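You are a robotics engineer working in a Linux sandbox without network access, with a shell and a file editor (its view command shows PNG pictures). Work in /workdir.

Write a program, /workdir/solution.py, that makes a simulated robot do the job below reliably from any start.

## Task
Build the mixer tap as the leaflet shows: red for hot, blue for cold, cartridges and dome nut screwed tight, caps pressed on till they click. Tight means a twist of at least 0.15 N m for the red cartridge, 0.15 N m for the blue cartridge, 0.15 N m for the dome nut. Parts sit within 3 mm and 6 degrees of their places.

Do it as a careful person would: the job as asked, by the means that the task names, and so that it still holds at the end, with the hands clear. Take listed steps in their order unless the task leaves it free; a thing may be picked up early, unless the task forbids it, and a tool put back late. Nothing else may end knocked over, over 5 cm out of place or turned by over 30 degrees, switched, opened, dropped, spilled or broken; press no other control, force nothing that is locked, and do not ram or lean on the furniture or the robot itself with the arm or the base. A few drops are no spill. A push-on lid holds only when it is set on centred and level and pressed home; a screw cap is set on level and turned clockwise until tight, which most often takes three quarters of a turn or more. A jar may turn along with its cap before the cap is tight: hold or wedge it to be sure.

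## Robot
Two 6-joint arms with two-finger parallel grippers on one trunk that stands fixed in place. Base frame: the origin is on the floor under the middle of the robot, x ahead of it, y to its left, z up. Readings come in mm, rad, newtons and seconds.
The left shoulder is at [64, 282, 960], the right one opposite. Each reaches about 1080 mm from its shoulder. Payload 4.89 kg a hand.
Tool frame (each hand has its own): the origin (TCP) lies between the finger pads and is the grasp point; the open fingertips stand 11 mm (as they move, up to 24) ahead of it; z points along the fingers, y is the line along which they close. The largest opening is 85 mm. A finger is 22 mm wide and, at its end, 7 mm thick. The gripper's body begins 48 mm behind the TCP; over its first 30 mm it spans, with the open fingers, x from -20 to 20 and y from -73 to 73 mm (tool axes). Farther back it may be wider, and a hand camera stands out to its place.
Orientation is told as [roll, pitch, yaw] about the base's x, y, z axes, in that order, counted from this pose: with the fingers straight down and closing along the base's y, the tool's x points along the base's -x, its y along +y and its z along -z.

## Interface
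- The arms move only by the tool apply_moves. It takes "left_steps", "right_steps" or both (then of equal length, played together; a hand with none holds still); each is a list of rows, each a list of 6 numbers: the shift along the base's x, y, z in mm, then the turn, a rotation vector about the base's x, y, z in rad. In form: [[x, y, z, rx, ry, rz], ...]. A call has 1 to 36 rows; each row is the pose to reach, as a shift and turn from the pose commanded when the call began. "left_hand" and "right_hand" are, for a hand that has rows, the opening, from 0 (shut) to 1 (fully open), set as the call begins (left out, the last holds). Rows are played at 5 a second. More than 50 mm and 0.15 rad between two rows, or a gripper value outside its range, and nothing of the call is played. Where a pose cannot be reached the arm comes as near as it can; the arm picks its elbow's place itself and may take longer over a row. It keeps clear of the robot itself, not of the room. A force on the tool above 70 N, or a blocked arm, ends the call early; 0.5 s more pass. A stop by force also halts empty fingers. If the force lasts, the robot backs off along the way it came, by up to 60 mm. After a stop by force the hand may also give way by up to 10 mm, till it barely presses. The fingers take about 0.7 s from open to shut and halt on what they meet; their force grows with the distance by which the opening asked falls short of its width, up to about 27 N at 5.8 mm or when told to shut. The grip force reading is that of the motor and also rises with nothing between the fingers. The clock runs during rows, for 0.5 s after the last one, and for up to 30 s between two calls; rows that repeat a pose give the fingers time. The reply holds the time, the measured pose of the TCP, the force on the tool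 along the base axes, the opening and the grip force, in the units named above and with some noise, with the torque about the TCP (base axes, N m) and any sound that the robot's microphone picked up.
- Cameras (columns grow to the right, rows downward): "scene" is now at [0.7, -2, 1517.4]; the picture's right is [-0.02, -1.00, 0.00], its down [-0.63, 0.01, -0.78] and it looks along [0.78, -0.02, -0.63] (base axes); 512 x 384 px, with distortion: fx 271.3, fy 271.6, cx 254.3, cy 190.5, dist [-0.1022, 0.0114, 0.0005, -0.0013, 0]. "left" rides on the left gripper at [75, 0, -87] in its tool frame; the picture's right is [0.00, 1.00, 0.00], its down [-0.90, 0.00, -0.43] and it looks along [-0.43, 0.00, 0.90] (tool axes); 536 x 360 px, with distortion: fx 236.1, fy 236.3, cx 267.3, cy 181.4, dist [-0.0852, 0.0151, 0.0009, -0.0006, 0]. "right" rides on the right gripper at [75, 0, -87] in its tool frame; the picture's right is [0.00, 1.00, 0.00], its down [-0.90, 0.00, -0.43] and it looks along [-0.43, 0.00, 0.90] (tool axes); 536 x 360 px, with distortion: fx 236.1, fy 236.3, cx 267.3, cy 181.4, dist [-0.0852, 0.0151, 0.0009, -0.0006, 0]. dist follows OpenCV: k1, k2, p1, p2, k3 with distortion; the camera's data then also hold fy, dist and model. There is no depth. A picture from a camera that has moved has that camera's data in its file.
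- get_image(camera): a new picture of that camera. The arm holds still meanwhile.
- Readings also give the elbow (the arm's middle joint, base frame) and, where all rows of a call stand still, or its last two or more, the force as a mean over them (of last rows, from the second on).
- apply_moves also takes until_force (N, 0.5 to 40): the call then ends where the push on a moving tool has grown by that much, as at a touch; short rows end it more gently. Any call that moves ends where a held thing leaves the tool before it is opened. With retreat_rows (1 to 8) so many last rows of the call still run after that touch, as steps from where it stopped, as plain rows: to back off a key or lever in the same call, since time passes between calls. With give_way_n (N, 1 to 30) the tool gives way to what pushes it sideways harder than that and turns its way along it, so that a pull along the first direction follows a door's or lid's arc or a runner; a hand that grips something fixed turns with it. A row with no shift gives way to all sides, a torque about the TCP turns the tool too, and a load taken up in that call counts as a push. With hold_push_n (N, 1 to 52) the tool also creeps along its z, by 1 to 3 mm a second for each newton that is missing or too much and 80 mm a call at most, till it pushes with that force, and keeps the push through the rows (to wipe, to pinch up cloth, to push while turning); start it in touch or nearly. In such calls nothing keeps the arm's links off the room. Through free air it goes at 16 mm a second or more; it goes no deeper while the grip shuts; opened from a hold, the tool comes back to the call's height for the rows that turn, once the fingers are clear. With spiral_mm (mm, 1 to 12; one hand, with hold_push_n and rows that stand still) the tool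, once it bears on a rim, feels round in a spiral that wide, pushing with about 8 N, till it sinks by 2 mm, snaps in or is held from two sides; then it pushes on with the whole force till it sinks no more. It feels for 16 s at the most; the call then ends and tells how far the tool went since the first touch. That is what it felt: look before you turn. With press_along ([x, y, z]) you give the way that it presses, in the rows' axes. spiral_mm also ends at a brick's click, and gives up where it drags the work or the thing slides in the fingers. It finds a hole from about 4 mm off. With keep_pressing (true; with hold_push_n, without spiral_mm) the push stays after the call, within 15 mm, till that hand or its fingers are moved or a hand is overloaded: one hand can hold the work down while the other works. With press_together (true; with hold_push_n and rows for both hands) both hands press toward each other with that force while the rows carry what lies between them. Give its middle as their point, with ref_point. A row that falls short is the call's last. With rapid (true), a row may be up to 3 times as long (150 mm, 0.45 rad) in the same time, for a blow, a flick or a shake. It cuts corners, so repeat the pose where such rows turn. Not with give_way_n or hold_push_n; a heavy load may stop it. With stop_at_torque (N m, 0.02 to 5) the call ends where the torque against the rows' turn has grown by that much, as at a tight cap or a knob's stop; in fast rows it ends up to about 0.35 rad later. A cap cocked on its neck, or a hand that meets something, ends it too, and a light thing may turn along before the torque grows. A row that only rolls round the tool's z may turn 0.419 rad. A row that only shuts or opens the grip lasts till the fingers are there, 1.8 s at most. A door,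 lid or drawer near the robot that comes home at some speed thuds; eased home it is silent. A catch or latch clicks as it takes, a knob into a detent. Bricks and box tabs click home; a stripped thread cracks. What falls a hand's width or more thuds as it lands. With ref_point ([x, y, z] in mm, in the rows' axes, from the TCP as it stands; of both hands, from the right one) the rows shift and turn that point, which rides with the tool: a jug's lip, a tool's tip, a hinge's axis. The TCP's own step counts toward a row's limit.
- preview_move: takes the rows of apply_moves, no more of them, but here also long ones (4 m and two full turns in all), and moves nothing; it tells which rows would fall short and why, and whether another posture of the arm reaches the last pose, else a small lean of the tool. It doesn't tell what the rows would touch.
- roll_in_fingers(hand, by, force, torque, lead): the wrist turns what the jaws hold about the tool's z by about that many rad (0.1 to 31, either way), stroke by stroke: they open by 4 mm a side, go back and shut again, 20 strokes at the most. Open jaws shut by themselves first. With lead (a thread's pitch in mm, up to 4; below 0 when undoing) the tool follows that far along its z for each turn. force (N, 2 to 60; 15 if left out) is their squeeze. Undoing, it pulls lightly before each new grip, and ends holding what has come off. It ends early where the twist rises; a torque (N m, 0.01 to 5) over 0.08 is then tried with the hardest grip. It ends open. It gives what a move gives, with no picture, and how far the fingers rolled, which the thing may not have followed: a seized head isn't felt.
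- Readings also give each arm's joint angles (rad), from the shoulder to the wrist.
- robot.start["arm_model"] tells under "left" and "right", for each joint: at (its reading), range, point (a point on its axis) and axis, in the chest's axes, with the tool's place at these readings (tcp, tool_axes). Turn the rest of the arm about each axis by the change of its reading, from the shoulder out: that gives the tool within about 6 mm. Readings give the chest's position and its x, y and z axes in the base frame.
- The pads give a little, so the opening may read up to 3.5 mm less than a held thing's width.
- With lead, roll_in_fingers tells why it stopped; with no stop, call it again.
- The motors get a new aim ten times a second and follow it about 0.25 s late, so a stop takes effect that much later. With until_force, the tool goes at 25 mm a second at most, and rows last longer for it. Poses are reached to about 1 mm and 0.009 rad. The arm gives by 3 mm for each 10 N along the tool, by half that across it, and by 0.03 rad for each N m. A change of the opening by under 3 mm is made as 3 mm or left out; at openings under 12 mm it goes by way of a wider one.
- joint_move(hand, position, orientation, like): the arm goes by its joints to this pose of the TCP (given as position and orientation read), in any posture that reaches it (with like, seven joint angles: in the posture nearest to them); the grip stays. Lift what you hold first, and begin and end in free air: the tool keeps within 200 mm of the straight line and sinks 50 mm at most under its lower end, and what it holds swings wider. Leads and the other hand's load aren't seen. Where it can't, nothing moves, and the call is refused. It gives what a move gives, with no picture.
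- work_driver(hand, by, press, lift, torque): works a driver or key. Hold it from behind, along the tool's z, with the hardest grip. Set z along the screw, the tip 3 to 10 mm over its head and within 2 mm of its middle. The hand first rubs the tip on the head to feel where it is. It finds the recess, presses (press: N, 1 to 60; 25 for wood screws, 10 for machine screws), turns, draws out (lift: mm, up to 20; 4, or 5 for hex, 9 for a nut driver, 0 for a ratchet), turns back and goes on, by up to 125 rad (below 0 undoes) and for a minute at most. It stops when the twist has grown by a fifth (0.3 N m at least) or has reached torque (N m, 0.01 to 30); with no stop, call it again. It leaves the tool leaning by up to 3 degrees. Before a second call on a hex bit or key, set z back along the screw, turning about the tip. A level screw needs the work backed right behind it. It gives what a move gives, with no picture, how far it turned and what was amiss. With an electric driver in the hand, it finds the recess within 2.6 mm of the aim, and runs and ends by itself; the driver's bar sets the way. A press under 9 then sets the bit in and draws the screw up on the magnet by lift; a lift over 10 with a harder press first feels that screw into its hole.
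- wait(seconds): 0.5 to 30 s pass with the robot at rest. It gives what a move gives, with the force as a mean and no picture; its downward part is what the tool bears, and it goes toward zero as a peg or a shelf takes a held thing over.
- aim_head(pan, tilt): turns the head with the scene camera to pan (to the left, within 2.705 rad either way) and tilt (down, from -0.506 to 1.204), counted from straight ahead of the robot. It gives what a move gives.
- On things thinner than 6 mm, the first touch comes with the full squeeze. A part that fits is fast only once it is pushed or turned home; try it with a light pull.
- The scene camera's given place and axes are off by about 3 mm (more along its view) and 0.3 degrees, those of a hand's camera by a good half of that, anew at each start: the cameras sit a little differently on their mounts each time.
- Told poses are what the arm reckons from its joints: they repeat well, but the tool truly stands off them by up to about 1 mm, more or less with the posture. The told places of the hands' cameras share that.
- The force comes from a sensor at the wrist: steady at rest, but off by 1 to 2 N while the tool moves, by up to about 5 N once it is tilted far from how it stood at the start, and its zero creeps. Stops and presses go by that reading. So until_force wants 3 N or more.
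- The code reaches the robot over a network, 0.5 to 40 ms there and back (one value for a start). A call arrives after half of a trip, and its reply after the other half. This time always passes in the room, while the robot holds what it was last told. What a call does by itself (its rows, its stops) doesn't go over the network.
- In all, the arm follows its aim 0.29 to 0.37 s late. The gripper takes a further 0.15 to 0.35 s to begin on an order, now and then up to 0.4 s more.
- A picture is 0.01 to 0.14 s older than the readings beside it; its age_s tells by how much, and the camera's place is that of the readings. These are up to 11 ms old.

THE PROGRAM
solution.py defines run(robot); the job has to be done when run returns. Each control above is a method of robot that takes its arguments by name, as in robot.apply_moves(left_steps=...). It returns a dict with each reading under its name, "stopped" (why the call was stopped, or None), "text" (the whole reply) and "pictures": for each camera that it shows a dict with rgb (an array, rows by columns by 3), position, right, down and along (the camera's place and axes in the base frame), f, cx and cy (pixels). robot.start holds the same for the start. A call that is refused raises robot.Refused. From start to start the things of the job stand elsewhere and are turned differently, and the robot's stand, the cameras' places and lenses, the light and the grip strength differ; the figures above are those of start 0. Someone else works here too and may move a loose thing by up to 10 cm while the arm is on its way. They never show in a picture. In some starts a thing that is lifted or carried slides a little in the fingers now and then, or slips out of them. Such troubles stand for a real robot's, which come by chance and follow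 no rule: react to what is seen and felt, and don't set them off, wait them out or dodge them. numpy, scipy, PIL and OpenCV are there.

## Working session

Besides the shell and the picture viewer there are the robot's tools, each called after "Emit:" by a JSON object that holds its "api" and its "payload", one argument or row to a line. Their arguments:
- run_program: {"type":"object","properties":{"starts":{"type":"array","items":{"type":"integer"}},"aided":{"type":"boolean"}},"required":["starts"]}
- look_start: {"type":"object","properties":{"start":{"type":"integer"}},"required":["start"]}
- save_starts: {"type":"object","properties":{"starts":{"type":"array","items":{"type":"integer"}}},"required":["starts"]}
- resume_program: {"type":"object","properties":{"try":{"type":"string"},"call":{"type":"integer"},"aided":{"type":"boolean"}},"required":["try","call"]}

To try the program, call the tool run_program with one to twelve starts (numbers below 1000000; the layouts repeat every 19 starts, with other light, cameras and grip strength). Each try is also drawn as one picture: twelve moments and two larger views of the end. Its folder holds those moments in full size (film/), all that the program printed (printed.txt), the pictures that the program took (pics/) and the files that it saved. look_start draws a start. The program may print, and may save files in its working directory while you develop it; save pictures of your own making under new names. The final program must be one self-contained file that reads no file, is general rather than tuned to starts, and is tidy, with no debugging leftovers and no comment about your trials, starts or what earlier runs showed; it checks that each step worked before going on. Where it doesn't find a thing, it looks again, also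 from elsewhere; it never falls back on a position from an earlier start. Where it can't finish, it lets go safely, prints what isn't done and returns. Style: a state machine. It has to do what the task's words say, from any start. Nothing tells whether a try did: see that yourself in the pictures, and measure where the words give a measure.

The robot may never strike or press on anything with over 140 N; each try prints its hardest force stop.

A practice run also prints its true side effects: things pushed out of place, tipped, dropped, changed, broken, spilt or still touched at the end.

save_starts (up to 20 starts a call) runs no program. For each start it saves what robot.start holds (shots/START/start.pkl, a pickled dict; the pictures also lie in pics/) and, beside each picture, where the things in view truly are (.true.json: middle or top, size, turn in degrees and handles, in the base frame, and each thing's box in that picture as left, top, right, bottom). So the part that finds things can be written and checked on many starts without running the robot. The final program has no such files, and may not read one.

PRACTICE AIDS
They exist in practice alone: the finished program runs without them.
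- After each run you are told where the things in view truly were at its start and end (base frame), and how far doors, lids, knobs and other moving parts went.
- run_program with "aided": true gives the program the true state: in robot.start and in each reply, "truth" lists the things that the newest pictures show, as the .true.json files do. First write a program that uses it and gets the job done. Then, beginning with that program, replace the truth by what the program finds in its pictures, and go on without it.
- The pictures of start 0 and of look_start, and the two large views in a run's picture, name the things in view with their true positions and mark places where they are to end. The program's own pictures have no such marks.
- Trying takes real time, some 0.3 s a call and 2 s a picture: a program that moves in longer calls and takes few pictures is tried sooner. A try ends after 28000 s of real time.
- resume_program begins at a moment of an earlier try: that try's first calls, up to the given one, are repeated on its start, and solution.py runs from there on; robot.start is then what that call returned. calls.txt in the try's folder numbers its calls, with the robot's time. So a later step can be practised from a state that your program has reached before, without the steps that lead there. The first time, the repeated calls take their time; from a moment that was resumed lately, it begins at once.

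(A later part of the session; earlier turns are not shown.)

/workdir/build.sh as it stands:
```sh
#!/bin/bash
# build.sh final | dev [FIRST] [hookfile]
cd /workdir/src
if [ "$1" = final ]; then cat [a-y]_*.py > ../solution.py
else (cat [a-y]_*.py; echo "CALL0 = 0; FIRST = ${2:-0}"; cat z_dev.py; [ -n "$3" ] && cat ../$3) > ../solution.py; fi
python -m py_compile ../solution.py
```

Emit:
{"api": "run_program", "payload": {
  "starts": [70,72,75,78,68,74]
}}

```text
start 70: the program ran to its end; ended at 1350 s after 568 calls; force stops 0; side effects: none; picture: runs/032_start70/film.png
truly, at the start (base frame, mm): mixer body middle [812.0, -28.0, 912.0], turned -93.0 degrees; rubber seal middle [725.0, -195.0, 868.0], turned 180.0 degrees; chrome cover middle [732.0, 306.0, 878.0], turned 180.0 degrees; tap handle middle [822.0, 306.0, 875.0], turned 180.0 degrees; glide ring middle [785.0, -200.0, 874.0], turned 180.0 degrees; rubber seal middle [725.0, -250.0, 868.0], turned 180.0 degrees; chrome cover middle [732.0, 146.0, 878.0], turned 180.0 degrees; tap handle middle [822.0, 146.0, 875.0], turned 180.0 degrees; glide ring middle [785.0, -270.0, 874.0], turned 180.0 degrees; swivel spout middle [845.0, -299.0, 899.0], turned 180.0 degrees; red cartridge middle [822.0, 226.0, 897.0], turned 180.0 degrees; red handle cap middle [725.0, -365.0, 870.0], turned 180.0 degrees; blue cartridge middle [732.0, 226.0, 897.0], turned 180.0 degrees; blue handle cap middle [725.0, -310.0, 870.0], turned 180.0 degrees; dome nut middle [785.0, -340.0, 875.0], turned 180.0 degrees; teal tray middle [790.0, -280.0, 881.0], turned -90.0 degrees
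truly, at the end (base frame, mm): mixer body middle [811.0, -28.0, 912.0], turned -93.0 degrees; chrome cover middle [843.0, -104.0, 924.0], turned 129.0 degrees; tap handle middle [850.0, 45.0, 949.0], turned 177.0 degrees; glide ring middle [847.0, -30.0, 909.0], turned -141.0 degrees; chrome cover middle [851.0, 46.0, 924.0], turned 160.0 degrees; tap handle middle [843.0, -105.0, 949.0], turned 131.0 degrees; swivel spout middle [780.0, -26.0, 944.0], turned -94.0 degrees; red cartridge middle [850.0, 45.0, 936.0], turned -162.0 degrees; red handle cap middle [850.0, 45.0, 967.0], turned -148.0 degrees; blue handle cap middle [843.0, -105.0, 967.0], turned -170.0 degrees; dome nut middle [846.0, -30.0, 964.0], turned -160.0 degrees; kitchen scale middle [800.0, 480.0, 869.0], turned -90.0 degrees; teal tray middle [790.0, -280.0, 881.0], turned -90.0 degrees
truly, parts that move: kitchen scale tare button slides from 0 (shut) to 2 (open) mm: -0 at the start, -0 to -0 on the way, -0 at the end
  twist -15
Step 7, tap handle: it stood 15 degrees askew
  twist 10
Step 8, tap handle: it stood -8 degrees askew
The tap is built.

start 72: the program ran to its end; ended at 1315 s after 558 calls; force stops 0; side effects: none; picture: runs/032_start72/film.png
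truly, at the start (base frame, mm): mixer body middle [734.0, -41.0, 912.0], turned 175.0 degrees; rubber seal middle [672.0, -220.0, 868.0], turned 179.0 degrees; chrome cover middle [682.0, 312.0, 878.0], turned -180.0 degrees; tap handle middle [772.0, 312.0, 875.0], turned -180.0 degrees; glide ring middle [732.0, -226.0, 874.0], turned 179.0 degrees; rubber seal middle [671.0, -275.0, 868.0], turned 179.0 degrees; chrome cover middle [682.0, 152.0, 878.0], turned -180.0 degrees; tap handle middle [772.0, 152.0, 875.0], turned -180.0 degrees; glide ring middle [731.0, -296.0, 874.0], turned 179.0 degrees; swivel spout middle [791.0, -326.0, 899.0], turned 179.0 degrees; red cartridge middle [772.0, 232.0, 897.0], turned -180.0 degrees; red handle cap middle [670.0, -390.0, 870.0], turned 179.0 degrees; blue cartridge middle [682.0, 232.0, 897.0], turned -180.0 degrees; blue handle cap middle [671.0, -335.0, 870.0], turned 179.0 degrees; dome nut middle [730.0, -366.0, 875.0], turned 179.0 degrees; teal tray middle [736.0, -306.0, 881.0], turned -91.0 degrees
truly, at the end (base frame, mm): mixer body middle [735.0, -42.0, 912.0], turned 175.0 degrees; chrome cover middle [657.0, -71.0, 924.0], turned 150.0 degrees; tap handle middle [807.0, -83.0, 949.0], turned 130.0 degrees; glide ring middle [732.0, -76.0, 950.0], turned -111.0 degrees; chrome cover middle [807.0, -84.0, 924.0], turned 161.0 degrees; tap handle middle [657.0, -71.0, 949.0], turned 130.0 degrees; glide ring middle [732.0, -77.0, 909.0], turned -161.0 degrees; swivel spout middle [737.0, -10.0, 944.0], turned 175.0 degrees; red cartridge middle [806.0, -83.0, 936.0], turned -174.0 degrees; red handle cap middle [806.0, -83.0, 967.0], turned -157.0 degrees; blue cartridge middle [657.0, -70.0,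 936.0], turned -171.0 degrees; blue handle cap middle [657.0, -70.0, 967.0], turned -161.0 degrees; dome nut middle [732.0, -77.0, 964.0], turned -142.0 degrees; kitchen scale middle [750.0, 480.0, 869.0], turned -90.0 degrees; teal tray middle [736.0, -307.0, 881.0], turned -91.0 degrees; green tray middle [727.0, 232.0, 866.0], turned -90.0 degrees
truly, parts that move: kitchen scale tare button slides from 0 (shut) to 2 (open) mm: -0 at the start, -0 to -0 on the way, -0 at the end; top drawer slides from 0 (shut) to 515 (open) mm: -0 at the start, -0 to -0 on the way, -0 at the end
Step 7, tap handle: it is not there on a closer look
  twist 11
Step 7, tap handle: it stood -5 degrees askew
  twist -13
Step 8, tap handle: it stood 14 degrees askew
The tap is built.

start 75: the program ran to its end; ended at 1569 s after 671 calls; force stops 0; side effects: none; picture: runs/032_start75/film.png
truly, at the start (base frame, mm): mixer body middle [812.0, -16.0, 912.0], turned -93.0 degrees; rubber seal middle [719.0, -192.0, 868.0], turned 179.0 degrees; chrome cover middle [745.0, 320.0, 878.0], turned -180.0 degrees; tap handle middle [835.0, 320.0, 875.0], turned -180.0 degrees; glide ring middle [779.0, -198.0, 874.0], turned 179.0 degrees; rubber seal middle [718.0, -247.0, 868.0], turned 179.0 degrees; chrome cover middle [745.0, 160.0, 878.0], turned -180.0 degrees; tap handle middle [835.0, 160.0, 875.0], turned -180.0 degrees; glide ring middle [777.0, -268.0, 874.0], turned 179.0 degrees; swivel spout middle [837.0, -298.0, 899.0], turned 179.0 degrees; red cartridge middle [835.0, 240.0, 897.0], turned 180.0 degrees; red handle cap middle [716.0, -362.0, 870.0], turned 179.0 degrees; blue cartridge middle [745.0, 240.0, 897.0], turned 180.0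 degrees; blue handle cap middle [717.0, -307.0, 870.0], turned 179.0 degrees; dome nut middle [776.0, -338.0, 875.0], turned 179.0 degrees; kitchen scale tare button middle [714.0, 425.0, 879.0], slid to -0.0 (shut 0.0, open 2.0)
truly, at the end (base frame, mm): mixer body middle [813.0, -16.0, 912.0], turned -94.0 degrees; chrome cover middle [842.0, -93.0, 924.0], turned 130.0 degrees; tap handle middle [852.0, 56.0, 949.0], turned 131.0 degrees; glide ring middle [848.0, -18.0, 909.0], turned -143.0 degrees; chrome cover middle [852.0, 56.0, 924.0], turned 161.0 degrees; tap handle middle [842.0, -93.0, 949.0], turned 175.0 degrees; glide ring middle [847.0, -18.0, 950.0], turned -170.0 degrees; swivel spout middle [781.0, -13.0, 944.0], turned -94.0 degrees; red cartridge middle [852.0, 57.0, 936.0], turned -166.0 degrees; red handle cap middle [852.0, 57.0, 967.0], turned -148.0 degrees; blue cartridge middle [843.0, -93.0, 936.0], turned 139.0 degrees; blue handle cap middle [843.0, -93.0, 967.0], turned -171.0 degrees; dome nut middle [847.0, -18.0, 964.0], turned -161.0 degrees; kitchen scale middle [800.0, 480.0, 869.0], turned -90.0 degrees; teal tray middle [782.0, -278.0, 881.0], turned -91.0 degrees
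truly, parts that move: kitchen scale tare button slides from 0 (shut) to 2 (open) mm: -0 at the start, -0 to -0 on the way, -0 at the end
Step 1, rubber seal: it slipped out of the fingers
Step 1, rubber seal: it is not on the tap
Step 1, rubber seal: it does not stand free in a tray
  twist 11
Step 7, tap handle: it stood -11 degrees askew
  twist -11
Step 8, tap handle: it stood 13 degrees askew
The tap is built.

start 78: the program ran to its end; ended at 1290 s after 542 calls; force stops 0; side effects: none; picture: runs/032_start78/film.png
truly, at the start (base frame, mm): mixer body middle [676.0, -74.0, 912.0], turned -175.0 degrees; rubber seal middle [616.0, -236.0, 868.0], turned 179.0 degrees; chrome cover middle [637.0, 281.0, 878.0], turned -180.0 degrees; tap handle middle [727.0, 282.0, 875.0], turned -180.0 degrees; glide ring middle [675.0, -243.0, 874.0], turned 179.0 degrees; rubber seal middle [614.0, -291.0, 868.0], turned 179.0 degrees; chrome cover middle [638.0, 121.0, 878.0], turned -180.0 degrees; tap handle middle [728.0, 122.0, 875.0], turned -180.0 degrees; glide ring middle [674.0, -313.0, 874.0], turned 179.0 degrees; swivel spout middle [733.0, -343.0, 899.0], turned 179.0 degrees; red cartridge middle [727.0, 202.0, 897.0], turned -180.0 degrees; red handle cap middle [611.0, -406.0, 870.0], turned 179.0 degrees; blue cartridge middle [637.0, 201.0, 897.0], turned -180.0 degrees; blue handle cap middle [613.0, -351.0, 870.0], turned 179.0 degrees; dome nut middle [672.0, -383.0, 875.0], turned 179.0 degrees; kitchen scale tare button middle [614.0, 375.0, 879.0], slid to -0.0 (shut 0.0, open 2.0)
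truly, at the end (base frame, mm): mixer body middle [675.0, -74.0, 912.0], turned -175.0 degrees; chrome cover middle [603.0, -115.0, 924.0], turned 150.0 degrees; tap handle middle [753.0, -103.0, 949.0], turned 140.0 degrees; glide ring middle [678.0, -110.0, 909.0], turned -163.0 degrees; chrome cover middle [753.0, -102.0, 924.0], turned 161.0 degrees; tap handle middle [603.0, -116.0, 949.0], turned 140.0 degrees; glide ring middle [678.0, -109.0, 950.0], turned -102.0 degrees; swivel spout middle [672.0, -43.0, 944.0], turned -175.0 degrees; red cartridge middle [753.0, -103.0, 936.0], turned -174.0 degrees; red handle cap middle [753.0, -103.0, 967.0], turned -156.0 degrees; blue cartridge middle [603.0, -115.0, 936.0], turned 177.0 degrees; blue handle cap middle [603.0, -115.0, 967.0], turned -146.0 degrees; dome nut middle [678.0, -109.0, 964.0], turned -144.0 degrees; kitchen scale middle [700.0, 430.0, 869.0], turned -90.0 degrees; teal tray middle [678.0, -323.0, 881.0], turned -91.0 degrees; potato middle [660.0, 640.0, 886.0], turned 180.0 degrees
truly, parts that move: kitchen scale tare button slides from 0 (shut) to 2 (open) mm: -0 at the start, -0 to -0 on the way, -0 at the end
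  twist -12
Step 7, tap handle: it stood 12 degrees askew
  twist 9
Step 8, tap handle: it stood -8 degrees askew
The tap is built.

start 68: the program ran to its end; ended at 1211 s after 534 calls; force stops 0; side effects: none; picture: runs/032_start68/film.png
truly, at the start (base frame, mm): mixer body middle [666.0, -15.0, 912.0], turned -84.0 degrees; rubber seal middle [612.0, -228.0, 868.0], turned 180.0 degrees; chrome cover middle [645.0, 320.0, 878.0], turned -180.0 degrees; tap handle middle [735.0, 320.0, 875.0], turned -180.0 degrees; glide ring middle [672.0, -233.0, 874.0], turned 180.0 degrees; rubber seal middle [612.0, -283.0, 868.0], turned 180.0 degrees; chrome cover middle [645.0, 160.0, 878.0], turned -180.0 degrees; tap handle middle [735.0, 160.0, 875.0], turned -180.0 degrees; glide ring middle [672.0, -303.0, 874.0], turned 180.0 degrees; swivel spout middle [732.0, -333.0, 899.0], turned 180.0 degrees; red cartridge middle [735.0, 240.0, 897.0], turned 180.0 degrees; red handle cap middle [611.0, -398.0, 870.0], turned 180.0 degrees; blue cartridge middle [645.0, 240.0, 897.0], turned 180.0 degrees; blue handle cap middle [611.0, -343.0, 870.0], turned 180.0 degrees; dome nut middle [671.0, -373.0, 875.0], turned 180.0 degrees; teal tray middle [677.0, -313.0, 881.0], turned -90.0 degrees
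truly, at the end (base frame, mm): mixer body middle [667.0, -15.0, 912.0], turned -84.0 degrees; chrome cover middle [694.0, 62.0, 924.0], turned 157.0 degrees; tap handle middle [710.0, -85.0, 949.0], turned 142.0 degrees; glide ring middle [702.0, -11.0, 909.0], turned -135.0 degrees; chrome cover middle [710.0, -85.0, 924.0], turned 160.0 degrees; tap handle middle [694.0, 63.0, 949.0], turned 140.0 degrees; glide ring middle [702.0, -12.0, 950.0], turned -160.0 degrees; swivel spout middle [636.0, -18.0, 944.0], turned -84.0 degrees; red cartridge middle [694.0, 63.0, 936.0], turned -164.0 degrees; red handle cap middle [694.0, 63.0, 967.0], turned -137.0 degrees; blue cartridge middle [709.0, -86.0, 936.0], turned -173.0 degrees; blue handle cap middle [709.0, -86.0, 967.0], turned -147.0 degrees; dome nut middle [702.0, -11.0, 964.0], turned -140.0 degrees; kitchen scale middle [700.0, 480.0, 869.0], turned -90.0 degrees; teal tray middle [677.0, -313.0, 881.0], turned -90.0 degrees; green tray middle [690.0, 240.0, 866.0], turned -90.0 degrees
truly, parts that move: kitchen scale tare button slides from 0 (shut) to 2 (open) mm: -0 at the start, -0 to -0 on the way, -0 at the end; top drawer slides from 0 (shut) to 515 (open) mm: -0 at the start, -0 to -0 on the way, -0 at the end
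  twist -11
Step 7, tap handle: it stood 12 degrees askew
  twist 14
Step 8, tap handle: it stood -16 degrees askew
The tap is built.

start 74: the program ran to its end; ended at 1543 s after 673 calls; force stops 0; side effects: none; picture: runs/032_start74/film.png
truly, at the start (base frame, mm): mixer body middle [751.0, -122.0, 912.0], turned -96.0 degrees; rubber seal middle [675.0, -295.0, 868.0], turned 180.0 degrees; chrome cover middle [688.0, 227.0, 878.0], turned -179.0 degrees; tap handle middle [778.0, 228.0, 875.0], turned -179.0 degrees; glide ring middle [735.0, -300.0, 874.0], turned 180.0 degrees; rubber seal middle [675.0, -350.0, 868.0], turned 180.0 degrees; chrome cover middle [690.0, 67.0, 878.0], turned -179.0 degrees; tap handle middle [780.0, 68.0, 875.0], turned -179.0 degrees; glide ring middle [735.0, -370.0, 874.0], turned 180.0 degrees; swivel spout middle [795.0, -399.0, 899.0], turned 180.0 degrees; red cartridge middle [779.0, 148.0, 897.0], turned -179.0 degrees; red handle cap middle [675.0, -465.0, 870.0], turned 180.0 degrees; blue cartridge middle [689.0, 147.0, 897.0], turned -179.0 degrees; blue handle cap middle [675.0, -410.0, 870.0], turned 180.0 degrees; dome nut middle [735.0, -440.0, 875.0], turned 180.0 degrees; kitchen scale tare button middle [664.0, 325.0, 879.0], slid to -0.0 (shut 0.0, open 2.0)
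truly, at the end (base frame, mm): mixer body middle [750.0, -122.0, 912.0], turned -96.0 degrees; chrome cover middle [778.0, -201.0, 924.0], turned 161.0 degrees; tap handle middle [778.0, -199.0, 949.0], turned 129.0 degrees; glide ring middle [786.0, -125.0, 909.0], turned -129.0 degrees; chrome cover middle [793.0, -51.0, 924.0], turned 171.0 degrees; tap handle middle [793.0, -51.0, 949.0], turned 174.0 degrees; swivel spout middle [719.0, -118.0, 944.0], turned -96.0 degrees; red cartridge middle [792.0, -50.0, 936.0], turned -163.0 degrees; red handle cap middle [792.0, -50.0, 967.0], turned -143.0 degrees; blue cartridge middle [778.0, -200.0, 936.0], turned -14.0 degrees; blue handle cap middle [778.0, -200.0, 967.0], turned -157.0 degrees; dome nut middle [785.0, -125.0, 964.0], turned -150.0 degrees; potato middle [710.0, 590.0, 886.0], turned 180.0 degrees; teal tray middle [740.0, -380.0, 881.0], turned -90.0 degrees; kitchen scale middle [750.0, 380.0, 869.0], turned -90.0 degrees
truly, parts that move: kitchen scale tare button slides from 0 (shut) to 2 (open) mm: -0 at the start, -0 to -0 on the way, -0 at the end; top drawer slides from 0 (shut) to 515 (open) mm: -0 at the start, -0 to -0 on the way, -0 at the end
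Step 4, blue cartridge: it does not stand in its thread
Step 4, blue cartridge: it does not stand free in a tray
  twist -11
Step 7, tap handle: it stood 11 degrees askew
  twist -9
Step 8, tap handle: it stood 16 degrees askew
The tap is built.
```

```bash
cd /workdir && ./build.sh dev
```

```text
(no output)
```

Emit:
{"api": "run_program", "payload": {
  "starts": [80,81,82,83,84,85,86,87,88,89,90,91]
}}

```text
start 80: the program ran to its end; ended at 1264 s after 521 calls; force stops 0; side effects: none; picture: runs/033_start80/film.png
truly, at the start (base frame, mm): mixer body middle [751.0, -114.0, 912.0], turned -92.0 degrees; rubber seal middle [670.0, -309.0, 868.0], turned 178.0 degrees; chrome cover middle [695.0, 220.0, 878.0], turned 180.0 degrees; tap handle middle [785.0, 220.0, 875.0], turned 180.0 degrees; glide ring middle [730.0, -316.0, 874.0], turned 178.0 degrees; rubber seal middle [668.0, -364.0, 868.0], turned 178.0 degrees; chrome cover middle [695.0, 60.0, 878.0], turned 180.0 degrees; tap handle middle [785.0, 60.0, 875.0], turned 180.0 degrees; glide ring middle [728.0, -386.0, 874.0], turned 178.0 degrees; swivel spout middle [787.0, -417.0, 899.0], turned 178.0 degrees; red cartridge middle [785.0, 140.0, 897.0], turned 180.0 degrees; red handle cap middle [665.0, -479.0, 870.0], turned 178.0 degrees; blue cartridge middle [695.0, 140.0, 897.0], turned 180.0 degrees; blue handle cap middle [666.0, -424.0, 870.0], turned 178.0 degrees; dome nut middle [725.0, -456.0, 875.0], turned 178.0 degrees; kitchen scale tare button middle [664.0, 325.0, 879.0], slid to -0.0 (shut 0.0, open 2.0)
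truly, at the end (base frame, mm): mixer body middle [752.0, -114.0, 912.0], turned -91.0 degrees; chrome cover middle [785.0, -190.0, 924.0], turned 156.0 degrees; tap handle middle [785.0, -190.0, 949.0], turned 133.0 degrees; glide ring middle [787.0, -115.0, 950.0], turned -173.0 degrees; chrome cover middle [789.0, -40.0, 924.0], turned 169.0 degrees; tap handle middle [789.0, -40.0, 949.0], turned 178.0 degrees; glide ring middle [787.0, -115.0, 909.0], turned -118.0 degrees; swivel spout middle [720.0, -114.0, 944.0], turned -91.0 degrees; red cartridge middle [788.0, -40.0, 936.0], turned 23.0 degrees; red handle cap middle [788.0, -40.0, 967.0], turned -144.0 degrees; blue cartridge middle [785.0, -190.0, 936.0], turned 166.0 degrees; blue handle cap middle [785.0, -190.0, 967.0], turned -158.0 degrees; dome nut middle [786.0, -115.0, 964.0], turned -150.0 degrees; teal tray middle [732.0, -396.0, 881.0], turned -92.0 degrees; potato middle [710.0, 590.0, 886.0], turned 180.0 degrees; kitchen scale middle [750.0, 380.0, 869.0], turned -90.0 degrees
truly, parts that move: kitchen scale tare button slides from 0 (shut) to 2 (open) mm: -0 at the start, -0 to -0 on the way, -0 at the end
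Step 8, tap handle: it stood -5 degrees askew
The tap is built.

start 81: the program ran to its end; ended at 1279 s after 547 calls; force stops 0; side effects: none; picture: runs/033_start81/film.png
truly, at the start (base frame, mm): mixer body middle [722.0, -67.0, 912.0], turned -88.0 degrees; rubber seal middle [667.0, -258.0, 868.0], turned -179.0 degrees; chrome cover middle [695.0, 270.0, 878.0], turned -180.0 degrees; tap handle middle [785.0, 270.0, 875.0], turned -180.0 degrees; glide ring middle [727.0, -262.0, 874.0], turned -179.0 degrees; rubber seal middle [667.0, -313.0, 868.0], turned -179.0 degrees; chrome cover middle [695.0, 110.0, 878.0], turned -180.0 degrees; tap handle middle [785.0, 110.0, 875.0], turned -180.0 degrees; glide ring middle [728.0, -332.0, 874.0], turned -179.0 degrees; swivel spout middle [788.0, -360.0, 899.0], turned -179.0 degrees; red cartridge middle [785.0, 190.0, 897.0], turned 180.0 degrees; red handle cap middle [669.0, -428.0, 870.0], turned -179.0 degrees; blue cartridge middle [695.0, 190.0, 897.0], turned 180.0 degrees; blue handle cap middle [668.0, -373.0, 870.0], turned -179.0 degrees; dome nut middle [729.0, -402.0, 875.0], turned -179.0 degrees; kitchen scale tare button middle [664.0, 375.0, 879.0], slid to -0.0 (shut 0.0, open 2.0)
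truly, at the end (base frame, mm): mixer body middle [723.0, -68.0, 912.0], turned -88.0 degrees; chrome cover middle [761.0, -141.0, 924.0], turned 140.0 degrees; tap handle middle [755.0, 9.0, 949.0], turned 139.0 degrees; glide ring middle [758.0, -67.0, 909.0], turned -129.0 degrees; chrome cover middle [755.0, 8.0, 924.0], turned -180.0 degrees; tap handle middle [761.0, -141.0, 949.0], turned -176.0 degrees; glide ring middle [758.0, -67.0, 950.0], turned -147.0 degrees; swivel spout middle [691.0, -69.0, 944.0], turned -88.0 degrees; red cartridge middle [754.0, 8.0, 936.0], turned -164.0 degrees; red handle cap middle [754.0, 8.0, 967.0], turned -147.0 degrees; blue cartridge middle [761.0, -141.0, 936.0], turned 164.0 degrees; dome nut middle [758.0, -67.0, 964.0], turned -143.0 degrees; kitchen scale middle [750.0, 430.0, 869.0], turned -90.0 degrees; teal tray middle [733.0, -343.0, 881.0], turned -89.0 degrees; potato middle [710.0, 640.0, 886.0], turned -180.0 degrees
truly, parts that move: kitchen scale tare button slides from 0 (shut) to 2 (open) mm: -0 at the start, -0 to -0 on the way, -0 at the end; kettle switch turns from 0 (shut) to 14 (open) degrees: 0 at the start, 0 to 0 on the way, 0 at the end; top drawer slides from 0 (shut) to 515 (open) mm: -0 at the start, -0 to -0 on the way, -0 at the end
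Step 2, rubber seal: it slipped out of the fingers
Step 2, rubber seal: the fingers did not get it
The tap is built.

start 82: the program ran to its end; ended at 1161 s after 497 calls; force stops 0; side effects: none; picture: runs/033_start82/film.png
truly, at the start (base frame, mm): mixer body middle [752.0, -9.0, 912.0], turned -89.0 degrees; rubber seal middle [675.0, -196.0, 868.0], turned 180.0 degrees; chrome cover middle [685.0, 323.0, 878.0], turned 179.0 degrees; tap handle middle [775.0, 322.0, 875.0], turned 179.0 degrees; glide ring middle [735.0, -201.0, 874.0], turned 180.0 degrees; rubber seal middle [675.0, -251.0, 868.0], turned 180.0 degrees; chrome cover middle [683.0, 163.0, 878.0], turned 179.0 degrees; tap handle middle [773.0, 162.0, 875.0], turned 179.0 degrees; glide ring middle [735.0, -271.0, 874.0], turned 180.0 degrees; swivel spout middle [794.0, -300.0, 899.0], turned 180.0 degrees; red cartridge middle [774.0, 242.0, 897.0], turned 179.0 degrees; red handle cap middle [674.0, -366.0, 870.0], turned 180.0 degrees; blue cartridge middle [684.0, 243.0, 897.0], turned 179.0 degrees; blue handle cap middle [674.0, -311.0, 870.0], turned 180.0 degrees; dome nut middle [734.0, -341.0, 875.0], turned 180.0 degrees; kitchen scale tare button middle [664.0, 425.0, 879.0], slid to -0.0 (shut 0.0, open 2.0)
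truly, at the end (base frame, mm): mixer body middle [752.0, -10.0, 912.0], turned -89.0 degrees; chrome cover middle [785.0, 65.0, 924.0], turned 149.0 degrees; tap handle middle [786.0, 65.0, 949.0], turned -178.0 degrees; glide ring middle [787.0, -9.0, 909.0], turned -143.0 degrees; chrome cover middle [789.0, -84.0, 924.0], turned 179.0 degrees; tap handle middle [788.0, -85.0, 949.0], turned -179.0 degrees; glide ring middle [786.0, -10.0, 950.0], turned -171.0 degrees; swivel spout middle [720.0, -9.0, 944.0], turned -90.0 degrees; red handle cap middle [785.0, 66.0, 967.0], turned -139.0 degrees; blue cartridge middle [788.0, -84.0, 936.0], turned -174.0 degrees; blue handle cap middle [788.0, -84.0, 967.0], turned -160.0 degrees; dome nut middle [787.0, -9.0, 964.0], turned -160.0 degrees; kitchen scale middle [750.0, 480.0, 869.0], turned -90.0 degrees; teal tray middle [739.0, -281.0, 881.0], turned -90.0 degrees; green tray middle [729.0, 243.0, 866.0], turned -91.0 degrees; potato middle [710.0, 690.0, 886.0], turned 180.0 degrees
truly, parts that move: kitchen scale tare button slides from 0 (shut) to 2 (open) mm: -0 at the start, -0 to -0 on the way, -0 at the end
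The tap is built.

start 83: the program ran to its end; ended at 1187 s after 504 calls; force stops 0; side effects: none; picture: runs/033_start83/film.png
truly, at the start (base frame, mm): mixer body middle [656.0, -205.0, 912.0], turned 2.0 degrees; rubber seal middle [625.0, -345.0, 868.0], turned 180.0 degrees; chrome cover middle [645.0, 170.0, 878.0], turned -180.0 degrees; tap handle middle [735.0, 170.0, 875.0], turned -180.0 degrees; glide ring middle [685.0, -350.0, 874.0], turned -180.0 degrees; rubber seal middle [625.0, -400.0, 868.0], turned 180.0 degrees; chrome cover middle [645.0, 10.0, 878.0], turned -180.0 degrees; tap handle middle [735.0, 10.0, 875.0], turned -180.0 degrees; glide ring middle [685.0, -420.0, 874.0], turned -180.0 degrees; swivel spout middle [745.0, -449.0, 899.0], turned 180.0 degrees; red cartridge middle [735.0, 90.0, 897.0], turned 180.0 degrees; red handle cap middle [625.0, -515.0, 870.0], turned -180.0 degrees; blue cartridge middle [645.0, 90.0, 897.0], turned 180.0 degrees; blue handle cap middle [625.0, -460.0, 870.0], turned 180.0 degrees; dome nut middle [685.0, -490.0, 875.0], turned -180.0 degrees; kitchen scale tare button middle [614.0, 275.0, 879.0], slid to -0.0 (shut 0.0, open 2.0)
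truly, at the end (base frame, mm): mixer body middle [656.0, -205.0, 912.0], turned 2.0 degrees; chrome cover middle [728.0, -167.0, 924.0], turned 150.0 degrees; tap handle middle [730.0, -167.0, 949.0], turned 135.0 degrees; glide ring middle [654.0, -170.0, 909.0], turned -159.0 degrees; chrome cover middle [580.0, -172.0, 924.0], turned 160.0 degrees; tap handle middle [580.0, -172.0, 949.0], turned 136.0 degrees; glide ring middle [655.0, -171.0, 950.0], turned -88.0 degrees; swivel spout middle [658.0, -236.0, 944.0], turned 3.0 degrees; red cartridge middle [580.0, -173.0, 936.0], turned 166.0 degrees; red handle cap middle [580.0, -173.0, 967.0], turned -153.0 degrees; blue cartridge middle [729.0, -167.0, 936.0], turned 165.0 degrees; blue handle cap middle [729.0, -167.0, 967.0], turned -153.0 degrees; dome nut middle [655.0, -170.0, 964.0], turned -145.0 degrees; potato middle [660.0, 540.0, 886.0], turned -180.0 degrees; teal tray middle [690.0, -430.0, 881.0], turned -90.0 degrees; kitchen scale middle [700.0, 330.0, 869.0], turned -90.0 degrees
truly, parts that move: kitchen scale tare button slides from 0 (shut) to 2 (open) mm: -0 at the start, -0 to -0 on the way, -0 at the end
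The tap is built.

start 84: the program ran to its end; ended at 1125 s after 487 calls; force stops 0; side effects: none; picture: runs/033_start84/film.png
truly, at the start (base frame, mm): mixer body middle [657.0, 3.0, 912.0], turned -2.0 degrees; rubber seal middle [619.0, -169.0, 868.0], turned 179.0 degrees; chrome cover middle [632.0, 351.0, 878.0], turned -179.0 degrees; tap handle middle [722.0, 352.0, 875.0], turned -179.0 degrees; glide ring middle [679.0, -175.0, 874.0], turned 179.0 degrees; rubber seal middle [618.0, -224.0, 868.0], turned 179.0 degrees; chrome cover middle [635.0, 191.0, 878.0], turned -179.0 degrees; tap handle middle [725.0, 192.0, 875.0], turned -179.0 degrees; glide ring middle [678.0, -245.0, 874.0], turned 179.0 degrees; swivel spout middle [738.0, -275.0, 899.0], turned 179.0 degrees; red cartridge middle [724.0, 272.0, 897.0], turned -179.0 degrees; red handle cap middle [617.0, -339.0, 870.0], turned 179.0 degrees; blue cartridge middle [634.0, 271.0, 897.0], turned -179.0 degrees; blue handle cap middle [618.0, -284.0, 870.0], turned 179.0 degrees; dome nut middle [677.0, -315.0, 875.0], turned 179.0 degrees; kitchen scale tare button middle [614.0, 475.0, 879.0], slid to -0.0 (shut 0.0, open 2.0)
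truly, at the end (base frame, mm): mixer body middle [657.0, 3.0, 912.0], turned -2.0 degrees; chrome cover middle [583.0, 41.0, 924.0], turned 150.0 degrees; tap handle middle [733.0, 36.0, 949.0], turned 174.0 degrees; glide ring middle [659.0, 38.0, 950.0], turned -141.0 degrees; chrome cover middle [733.0, 36.0, 924.0], turned 172.0 degrees; tap handle middle [583.0, 41.0, 949.0], turned 177.0 degrees; glide ring middle [658.0, 38.0, 909.0], turned -151.0 degrees; swivel spout middle [656.0, -29.0, 944.0], turned -2.0 degrees; red handle cap middle [583.0, 41.0, 967.0], turned -138.0 degrees; blue handle cap middle [733.0, 35.0, 967.0], turned -161.0 degrees; dome nut middle [658.0, 38.0, 964.0], turned -143.0 degrees; kitchen scale middle [700.0, 530.0, 869.0], turned -90.0 degrees; green tray middle [679.0, 272.0, 866.0], turned -89.0 degrees; teal tray middle [683.0, -255.0, 881.0], turned -91.0 degrees
truly, parts that move: kitchen scale tare button slides from 0 (shut) to 2 (open) mm: -0 at the start, -0 to -0 on the way, -0 at the end
The tap is built.

start 85: the program ran to its end; ended at 1186 s after 491 calls; force stops 0; side effects: none; picture: runs/033_start85/film.png
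truly, at the start (base frame, mm): mixer body middle [707.0, 18.0, 912.0], turned -88.0 degrees; rubber seal middle [624.0, -148.0, 868.0], turned 179.0 degrees; chrome cover middle [634.0, 366.0, 878.0], turned 179.0 degrees; tap handle middle [724.0, 365.0, 875.0], turned 179.0 degrees; glide ring middle [684.0, -154.0, 874.0], turned 179.0 degrees; rubber seal middle [623.0, -203.0, 868.0], turned 179.0 degrees; chrome cover middle [632.0, 206.0, 878.0], turned 179.0 degrees; tap handle middle [722.0, 205.0, 875.0], turned 179.0 degrees; glide ring middle [683.0, -224.0, 874.0], turned 179.0 degrees; swivel spout middle [742.0, -254.0, 899.0], turned 179.0 degrees; red cartridge middle [723.0, 285.0, 897.0], turned 179.0 degrees; red handle cap middle [621.0, -318.0, 870.0], turned 179.0 degrees; blue cartridge middle [633.0, 286.0, 897.0], turned 179.0 degrees; blue handle cap middle [622.0, -263.0, 870.0], turned 179.0 degrees; dome nut middle [682.0, -294.0, 875.0], turned 179.0 degrees; teal tray middle [688.0, -234.0, 881.0], turned -91.0 degrees
truly, at the end (base frame, mm): mixer body middle [707.0, 18.0, 912.0], turned -88.0 degrees; chrome cover middle [740.0, 93.0, 924.0], turned 140.0 degrees; tap handle middle [744.0, -56.0, 949.0], turned 137.0 degrees; glide ring middle [743.0, 19.0, 909.0], turned 116.0 degrees; chrome cover middle [744.0, -57.0, 924.0], turned 160.0 degrees; tap handle middle [740.0, 94.0, 949.0], turned -179.0 degrees; glide ring middle [743.0, 19.0, 950.0], turned -173.0 degrees; swivel spout middle [676.0, 18.0, 944.0], turned -89.0 degrees; red handle cap middle [740.0, 94.0, 967.0], turned -151.0 degrees; blue handle cap middle [744.0, -56.0, 967.0], turned -161.0 degrees; dome nut middle [742.0, 19.0, 964.0], turned -156.0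 degrees; green tray middle [678.0, 285.0, 866.0], turned -91.0 degrees; kitchen scale middle [700.0, 530.0, 869.0], turned -90.0 degrees; teal tray middle [688.0, -234.0, 881.0], turned -91.0 degrees
truly, parts that move: kitchen scale tare button slides from 0 (shut) to 2 (open) mm: -0 at the start, -0 to -0 on the way, -0 at the end; top drawer slides from 0 (shut) to 515 (open) mm: -0 at the start, -0 to -0 on the way, -0 at the end
The tap is built.

start 86: the program ran to its end; ended at 1272 s after 538 calls; force stops 0; side effects: none; picture: runs/033_start86/film.png
truly, at the start (base frame, mm): mixer body middle [743.0, -14.0, 912.0], turned -88.0 degrees; rubber seal middle [675.0, -195.0, 868.0], turned 180.0 degrees; chrome cover middle [695.0, 320.0, 878.0], turned -180.0 degrees; tap handle middle [785.0, 320.0, 875.0], turned -180.0 degrees; glide ring middle [735.0, -200.0, 874.0], turned -180.0 degrees; rubber seal middle [675.0, -250.0, 868.0], turned 180.0 degrees; chrome cover middle [695.0, 160.0, 878.0], turned -180.0 degrees; tap handle middle [785.0, 160.0, 875.0], turned -180.0 degrees; glide ring middle [735.0, -270.0, 874.0], turned -180.0 degrees; swivel spout middle [795.0, -299.0, 899.0], turned 180.0 degrees; red cartridge middle [785.0, 240.0, 897.0], turned 180.0 degrees; red handle cap middle [675.0, -365.0, 870.0], turned -180.0 degrees; blue cartridge middle [695.0, 240.0, 897.0], turned 180.0 degrees; blue handle cap middle [675.0, -310.0, 870.0], turned 180.0 degrees; dome nut middle [735.0, -340.0, 875.0], turned -180.0 degrees; kitchen scale tare button middle [664.0, 425.0, 879.0], slid to -0.0 (shut 0.0, open 2.0)
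truly, at the end (base frame, mm): mixer body middle [743.0, -15.0, 912.0], turned -89.0 degrees; chrome cover middle [776.0, 60.0, 924.0], turned 150.0 degrees; tap handle middle [776.0, 60.0, 949.0], turned -179.0 degrees; glide ring middle [778.0, -14.0, 950.0], turned -171.0 degrees; chrome cover middle [780.0, -89.0, 924.0], turned 180.0 degrees; tap handle middle [780.0, -89.0, 949.0], turned 135.0 degrees; glide ring middle [778.0, -14.0, 909.0], turned -132.0 degrees; swivel spout middle [711.0, -15.0, 944.0], turned -89.0 degrees; red handle cap middle [776.0, 61.0, 967.0], turned -146.0 degrees; blue cartridge middle [780.0, -89.0, 936.0], turned 80.0 degrees; blue handle cap middle [780.0, -89.0, 967.0], turned -170.0 degrees; dome nut middle [778.0, -14.0, 964.0], turned -154.0 degrees; kitchen scale middle [750.0, 480.0, 869.0], turned -90.0 degrees; teal tray middle [740.0, -280.0, 881.0], turned -90.0 degrees; green tray middle [740.0, 240.0, 866.0], turned -90.0 degrees; potato middle [710.0, 690.0, 886.0], turned -180.0 degrees
truly, parts that move: kitchen scale tare button slides from 0 (shut) to 2 (open) mm: -0 at the start, -0 to -0 on the way, -0 at the end
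Step 1, rubber seal: it is not there on a closer look
Step 7, tap handle: it stood -6 degrees askew
The tap is built.

start 87: the program ran to its end; ended at 1149 s after 506 calls; force stops 0; side effects: none; picture: runs/033_start87/film.png
truly, at the start (base frame, mm): mixer body middle [666.0, -15.0, 912.0], turned -84.0 degrees; rubber seal middle [612.0, -228.0, 868.0], turned 180.0 degrees; chrome cover middle [645.0, 320.0, 878.0], turned -180.0 degrees; tap handle middle [735.0, 320.0, 875.0], turned -180.0 degrees; glide ring middle [672.0, -233.0, 874.0], turned 180.0 degrees; rubber seal middle [612.0, -283.0, 868.0], turned 180.0 degrees; chrome cover middle [645.0, 160.0, 878.0], turned -180.0 degrees; tap handle middle [735.0, 160.0, 875.0], turned -180.0 degrees; glide ring middle [672.0, -303.0, 874.0], turned 180.0 degrees; swivel spout middle [732.0, -333.0, 899.0], turned 180.0 degrees; red cartridge middle [735.0, 240.0, 897.0], turned 180.0 degrees; red handle cap middle [611.0, -398.0, 870.0], turned 180.0 degrees; blue cartridge middle [645.0, 240.0, 897.0], turned 180.0 degrees; blue handle cap middle [611.0, -343.0, 870.0], turned 180.0 degrees; dome nut middle [671.0, -373.0, 875.0], turned 180.0 degrees; kitchen scale tare button middle [614.0, 425.0, 879.0], slid to -0.0 (shut 0.0, open 2.0)
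truly, at the end (base frame, mm): mixer body middle [667.0, -15.0, 912.0], turned -84.0 degrees; chrome cover middle [694.0, 64.0, 924.0], turned 160.0 degrees; tap handle middle [710.0, -86.0, 949.0], turned 140.0 degrees; glide ring middle [702.0, -11.0, 909.0], turned -132.0 degrees; chrome cover middle [710.0, -85.0, 924.0], turned 164.0 degrees; tap handle middle [694.0, 63.0, 949.0], turned 142.0 degrees; glide ring middle [701.0, -12.0, 950.0], turned -161.0 degrees; swivel spout middle [635.0, -17.0, 944.0], turned -85.0 degrees; red cartridge middle [694.0, 63.0, 936.0], turned -164.0 degrees; red handle cap middle [694.0, 63.0, 967.0], turned -137.0 degrees; blue cartridge middle [709.0, -86.0, 936.0], turned -173.0 degrees; blue handle cap middle [709.0, -86.0, 967.0], turned -146.0 degrees; dome nut middle [702.0, -11.0, 964.0], turned -141.0 degrees; kitchen scale middle [700.0, 480.0, 869.0], turned -90.0 degrees; teal tray middle [677.0, -313.0, 881.0], turned -90.0 degrees; green tray middle [690.0, 240.0, 866.0], turned -90.0 degrees
truly, parts that move: kitchen scale tare button slides from 0 (shut) to 2 (open) mm: -0 at the start, -0 to -0 on the way, -0 at the end; top drawer slides from 0 (shut) to 515 (open) mm: -0 at the start, -0 to -0 on the way, -0 at the end
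Step 8, tap handle: it stood 8 degrees askew
The tap is built.

start 88: the program ran to its end; ended at 1198 s after 503 calls; force stops 0; side effects: none; picture: runs/033_start88/film.png
truly, at the start (base frame, mm): mixer body middle [720.0, -67.0, 912.0], turned -93.0 degrees; rubber seal middle [675.0, -245.0, 868.0], turned 180.0 degrees; chrome cover middle [695.0, 270.0, 878.0], turned 180.0 degrees; tap handle middle [785.0, 270.0, 875.0], turned 180.0 degrees; glide ring middle [735.0, -250.0, 874.0], turned 180.0 degrees; rubber seal middle [675.0, -300.0, 868.0], turned 180.0 degrees; chrome cover middle [695.0, 110.0, 878.0], turned 180.0 degrees; tap handle middle [785.0, 110.0, 875.0], turned 180.0 degrees; glide ring middle [735.0, -320.0, 874.0], turned 180.0 degrees; swivel spout middle [795.0, -349.0, 899.0], turned 180.0 degrees; red cartridge middle [785.0, 190.0, 897.0], turned 180.0 degrees; red handle cap middle [675.0, -415.0, 870.0], turned 180.0 degrees; blue cartridge middle [695.0, 190.0, 897.0], turned 180.0 degrees; blue handle cap middle [675.0, -360.0, 870.0], turned 180.0 degrees; dome nut middle [735.0, -390.0, 875.0], turned 180.0 degrees; kitchen scale tare button middle [664.0, 375.0, 879.0], slid to -0.0 (shut 0.0, open 2.0)
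truly, at the end (base frame, mm): mixer body middle [719.0, -66.0, 912.0], turned -93.0 degrees; chrome cover middle [759.0, 6.0, 924.0], turned 150.0 degrees; tap handle middle [759.0, 6.0, 949.0], turned 179.0 degrees; glide ring middle [755.0, -69.0, 909.0], turned -143.0 degrees; chrome cover middle [750.0, -142.0, 924.0], turned 177.0 degrees; tap handle middle [750.0, -143.0, 949.0], turned 133.0 degrees; glide ring middle [755.0, -68.0, 950.0], turned -170.0 degrees; swivel spout middle [688.0, -64.0, 944.0], turned -94.0 degrees; red handle cap middle [759.0, 6.0, 967.0], turned -145.0 degrees; blue cartridge middle [750.0, -143.0, 936.0], turned 164.0 degrees; dome nut middle [754.0, -68.0, 964.0], turned -137.0 degrees; kitchen scale tare button middle [664.0, 375.0, 879.0], slid to -0.0 (shut 0.0, open 2.0); kitchen scale middle [750.0, 430.0, 869.0], turned -90.0 degrees; teal tray middle [740.0, -330.0, 881.0], turned -90.0 degrees; potato middle [710.0, 640.0, 886.0], turned 180.0 degrees
truly, parts that move: kitchen scale tare button slides from 0 (shut) to 2 (open) mm: -0 at the start, -0 to -0 on the way, -0 at the end; kettle switch turns from 0 (shut) to 14 (open) degrees: 0 at the start, 0 to 0 on the way, 0 at the end; kettle lid turns from 0 (shut) to 82 (open) degrees: -0 at the start, -0 to -0 on the way, -0 at the end; top drawer slides from 0 (shut) to 515 (open) mm: -0 at the start, -0 to -0 on the way, -0 at the end
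Step 5, chrome cover: it is not there on a closer look
The tap is built.

start 89: the program ran to its end; ended at 1259 s after 548 calls; force stops 0; side effects: none; picture: runs/033_start89/film.png
truly, at the start (base frame, mm): mixer body middle [812.0, -28.0, 912.0], turned -93.0 degrees; rubber seal middle [725.0, -195.0, 868.0], turned 180.0 degrees; chrome cover middle [732.0, 306.0, 878.0], turned 180.0 degrees; tap handle middle [822.0, 306.0, 875.0], turned 180.0 degrees; glide ring middle [785.0, -200.0, 874.0], turned 180.0 degrees; rubber seal middle [725.0, -250.0, 868.0], turned 180.0 degrees; chrome cover middle [732.0, 146.0, 878.0], turned 180.0 degrees; tap handle middle [822.0, 146.0, 875.0], turned 180.0 degrees; glide ring middle [785.0, -270.0, 874.0], turned 180.0 degrees; swivel spout middle [845.0, -299.0, 899.0], turned 180.0 degrees; red cartridge middle [822.0, 226.0, 897.0], turned 180.0 degrees; red handle cap middle [725.0, -365.0, 870.0], turned 180.0 degrees; blue cartridge middle [732.0, 226.0, 897.0], turned 180.0 degrees; blue handle cap middle [725.0, -310.0, 870.0], turned 180.0 degrees; dome nut middle [785.0, -340.0, 875.0], turned 180.0 degrees; teal tray middle [790.0, -280.0, 881.0], turned -90.0 degrees
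truly, at the end (base frame, mm): mixer body middle [812.0, -28.0, 912.0], turned -93.0 degrees; chrome cover middle [843.0, -106.0, 924.0], turned 130.0 degrees; tap handle middle [851.0, 44.0, 949.0], turned 177.0 degrees; glide ring middle [847.0, -30.0, 909.0], turned -142.0 degrees; chrome cover middle [851.0, 45.0, 924.0], turned 160.0 degrees; tap handle middle [842.0, -104.0, 949.0], turned 132.0 degrees; glide ring middle [846.0, -30.0, 950.0], turned -170.0 degrees; swivel spout middle [780.0, -25.0, 944.0], turned -94.0 degrees; red cartridge middle [851.0, 45.0, 936.0], turned -165.0 degrees; red handle cap middle [851.0, 45.0, 967.0], turned -147.0 degrees; blue handle cap middle [842.0, -105.0, 967.0], turned -169.0 degrees; dome nut middle [847.0, -30.0, 964.0], turned -154.0 degrees; kitchen scale middle [800.0, 480.0, 869.0], turned -90.0 degrees; teal tray middle [790.0, -280.0, 881.0], turned -90.0 degrees
truly, parts that move: kitchen scale tare button slides from 0 (shut) to 2 (open) mm: -0 at the start, -0 to -0 on the way, -0 at the end; top drawer slides from 0 (shut) to 515 (open) mm: -0 at the start, -0 to -0 on the way, -0 at the end
Step 8, tap handle: it stood 7 degrees askew
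The tap is built.

start 90: the program ran to its end; ended at 1330 s after 555 calls; force stops 0; side effects: none; picture: runs/033_start90/film.png
truly, at the start (base frame, mm): mixer body middle [798.0, 35.0, 912.0], turned -92.0 degrees; rubber seal middle [725.0, -138.0, 868.0], turned 180.0 degrees; chrome cover middle [745.0, 370.0, 878.0], turned -180.0 degrees; tap handle middle [835.0, 370.0, 875.0], turned -180.0 degrees; glide ring middle [785.0, -143.0, 874.0], turned 180.0 degrees; rubber seal middle [724.0, -193.0, 868.0], turned 180.0 degrees; chrome cover middle [745.0, 210.0, 878.0], turned -180.0 degrees; tap handle middle [835.0, 210.0, 875.0], turned -180.0 degrees; glide ring middle [784.0, -213.0, 874.0], turned 180.0 degrees; swivel spout middle [844.0, -242.0, 899.0], turned 180.0 degrees; red cartridge middle [835.0, 290.0, 897.0], turned 180.0 degrees; red handle cap middle [724.0, -308.0, 870.0], turned 180.0 degrees; blue cartridge middle [745.0, 290.0, 897.0], turned 180.0 degrees; blue handle cap middle [724.0, -253.0, 870.0], turned 180.0 degrees; dome nut middle [784.0, -283.0, 875.0], turned 180.0 degrees; kitchen scale tare button middle [714.0, 475.0, 879.0], slid to -0.0 (shut 0.0, open 2.0)
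truly, at the end (base frame, mm): mixer body middle [799.0, 35.0, 912.0], turned -92.0 degrees; chrome cover middle [836.0, 108.0, 924.0], turned 139.0 degrees; tap handle middle [836.0, 108.0, 949.0], turned 177.0 degrees; glide ring middle [834.0, 33.0, 909.0], turned 138.0 degrees; chrome cover middle [830.0, -41.0, 924.0], turned 170.0 degrees; tap handle middle [831.0, -42.0, 949.0], turned 178.0 degrees; glide ring middle [833.0, 34.0, 950.0], turned -179.0 degrees; swivel spout middle [767.0, 37.0, 944.0], turned -93.0 degrees; red handle cap middle [836.0, 108.0, 967.0], turned -151.0 degrees; blue handle cap middle [831.0, -42.0, 967.0], turned -160.0 degrees; dome nut middle [834.0, 33.0, 964.0], turned -146.0 degrees; kitchen scale middle [800.0, 530.0, 869.0], turned -90.0 degrees; green tray middle [790.0, 290.0, 866.0], turned -90.0 degrees
truly, parts that move: kitchen scale tare button slides from 0 (shut) to 2 (open) mm: -0 at the start, -0 to -0 on the way, -0 at the end; kettle switch turns from 0 (shut) to 14 (open) degrees: 0 at the start, 0 to 0 on the way, 0 at the end; top drawer slides from 0 (shut) to 515 (open) mm: -0 at the start, -0 to -0 on the way, -0 at the end
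Step 7, tap handle: it stood 7 degrees askew
Step 8, tap handle: it stood -6 degrees askew
The tap is built.

start 91: the program ran to its end; ended at 1216 s after 512 calls; force stops 0; side effects: none; picture: runs/033_start91/film.png
truly, at the start (base frame, mm): mixer body middle [734.0, -41.0, 912.0], turned 175.0 degrees; rubber seal middle [672.0, -220.0, 868.0], turned 179.0 degrees; chrome cover middle [682.0, 312.0, 878.0], turned -180.0 degrees; tap handle middle [772.0, 312.0, 875.0], turned -180.0 degrees; glide ring middle [732.0, -226.0, 874.0], turned 179.0 degrees; rubber seal middle [671.0, -275.0, 868.0], turned 179.0 degrees; chrome cover middle [682.0, 152.0, 878.0], turned -180.0 degrees; tap handle middle [772.0, 152.0, 875.0], turned -180.0 degrees; glide ring middle [731.0, -296.0, 874.0], turned 179.0 degrees; swivel spout middle [791.0, -326.0, 899.0], turned 179.0 degrees; red cartridge middle [772.0, 232.0, 897.0], turned -180.0 degrees; red handle cap middle [670.0, -390.0, 870.0], turned 179.0 degrees; blue cartridge middle [682.0, 232.0, 897.0], turned -180.0 degrees; blue handle cap middle [671.0, -335.0, 870.0], turned 179.0 degrees; dome nut middle [730.0, -366.0, 875.0], turned 179.0 degrees; green tray middle [727.0, 232.0, 866.0], turned -90.0 degrees
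truly, at the end (base frame, mm): mixer body middle [734.0, -41.0, 912.0], turned 175.0 degrees; chrome cover middle [656.0, -68.0, 924.0], turned 149.0 degrees; tap handle middle [806.0, -82.0, 949.0], turned 171.0 degrees; glide ring middle [730.0, -76.0, 950.0], turned -111.0 degrees; chrome cover middle [805.0, -83.0, 924.0], turned 160.0 degrees; tap handle middle [657.0, -69.0, 949.0], turned 131.0 degrees; glide ring middle [731.0, -76.0, 909.0], turned -161.0 degrees; swivel spout middle [737.0, -9.0, 944.0], turned 175.0 degrees; red cartridge middle [806.0, -82.0, 936.0], turned -175.0 degrees; red handle cap middle [806.0, -82.0, 967.0], turned -157.0 degrees; blue cartridge middle [656.0, -69.0, 936.0], turned 20.0 degrees; blue handle cap middle [656.0, -69.0, 967.0], turned -162.0 degrees; dome nut middle [731.0, -76.0, 964.0], turned -144.0 degrees; kitchen scale middle [750.0, 480.0, 869.0], turned -90.0 degrees; teal tray middle [736.0, -306.0, 881.0], turned -91.0 degrees; green tray middle [727.0, 232.0, 866.0], turned -90.0 degrees
truly, parts that move: kitchen scale tare button slides from 0 (shut) to 2 (open) mm: -0 at the start, -0 to -0 on the way, -0 at the end; top drawer slides from 0 (shut) to 515 (open) mm: -0 at the start, -0 to -0 on the way, -0 at the end
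The tap is built.
```

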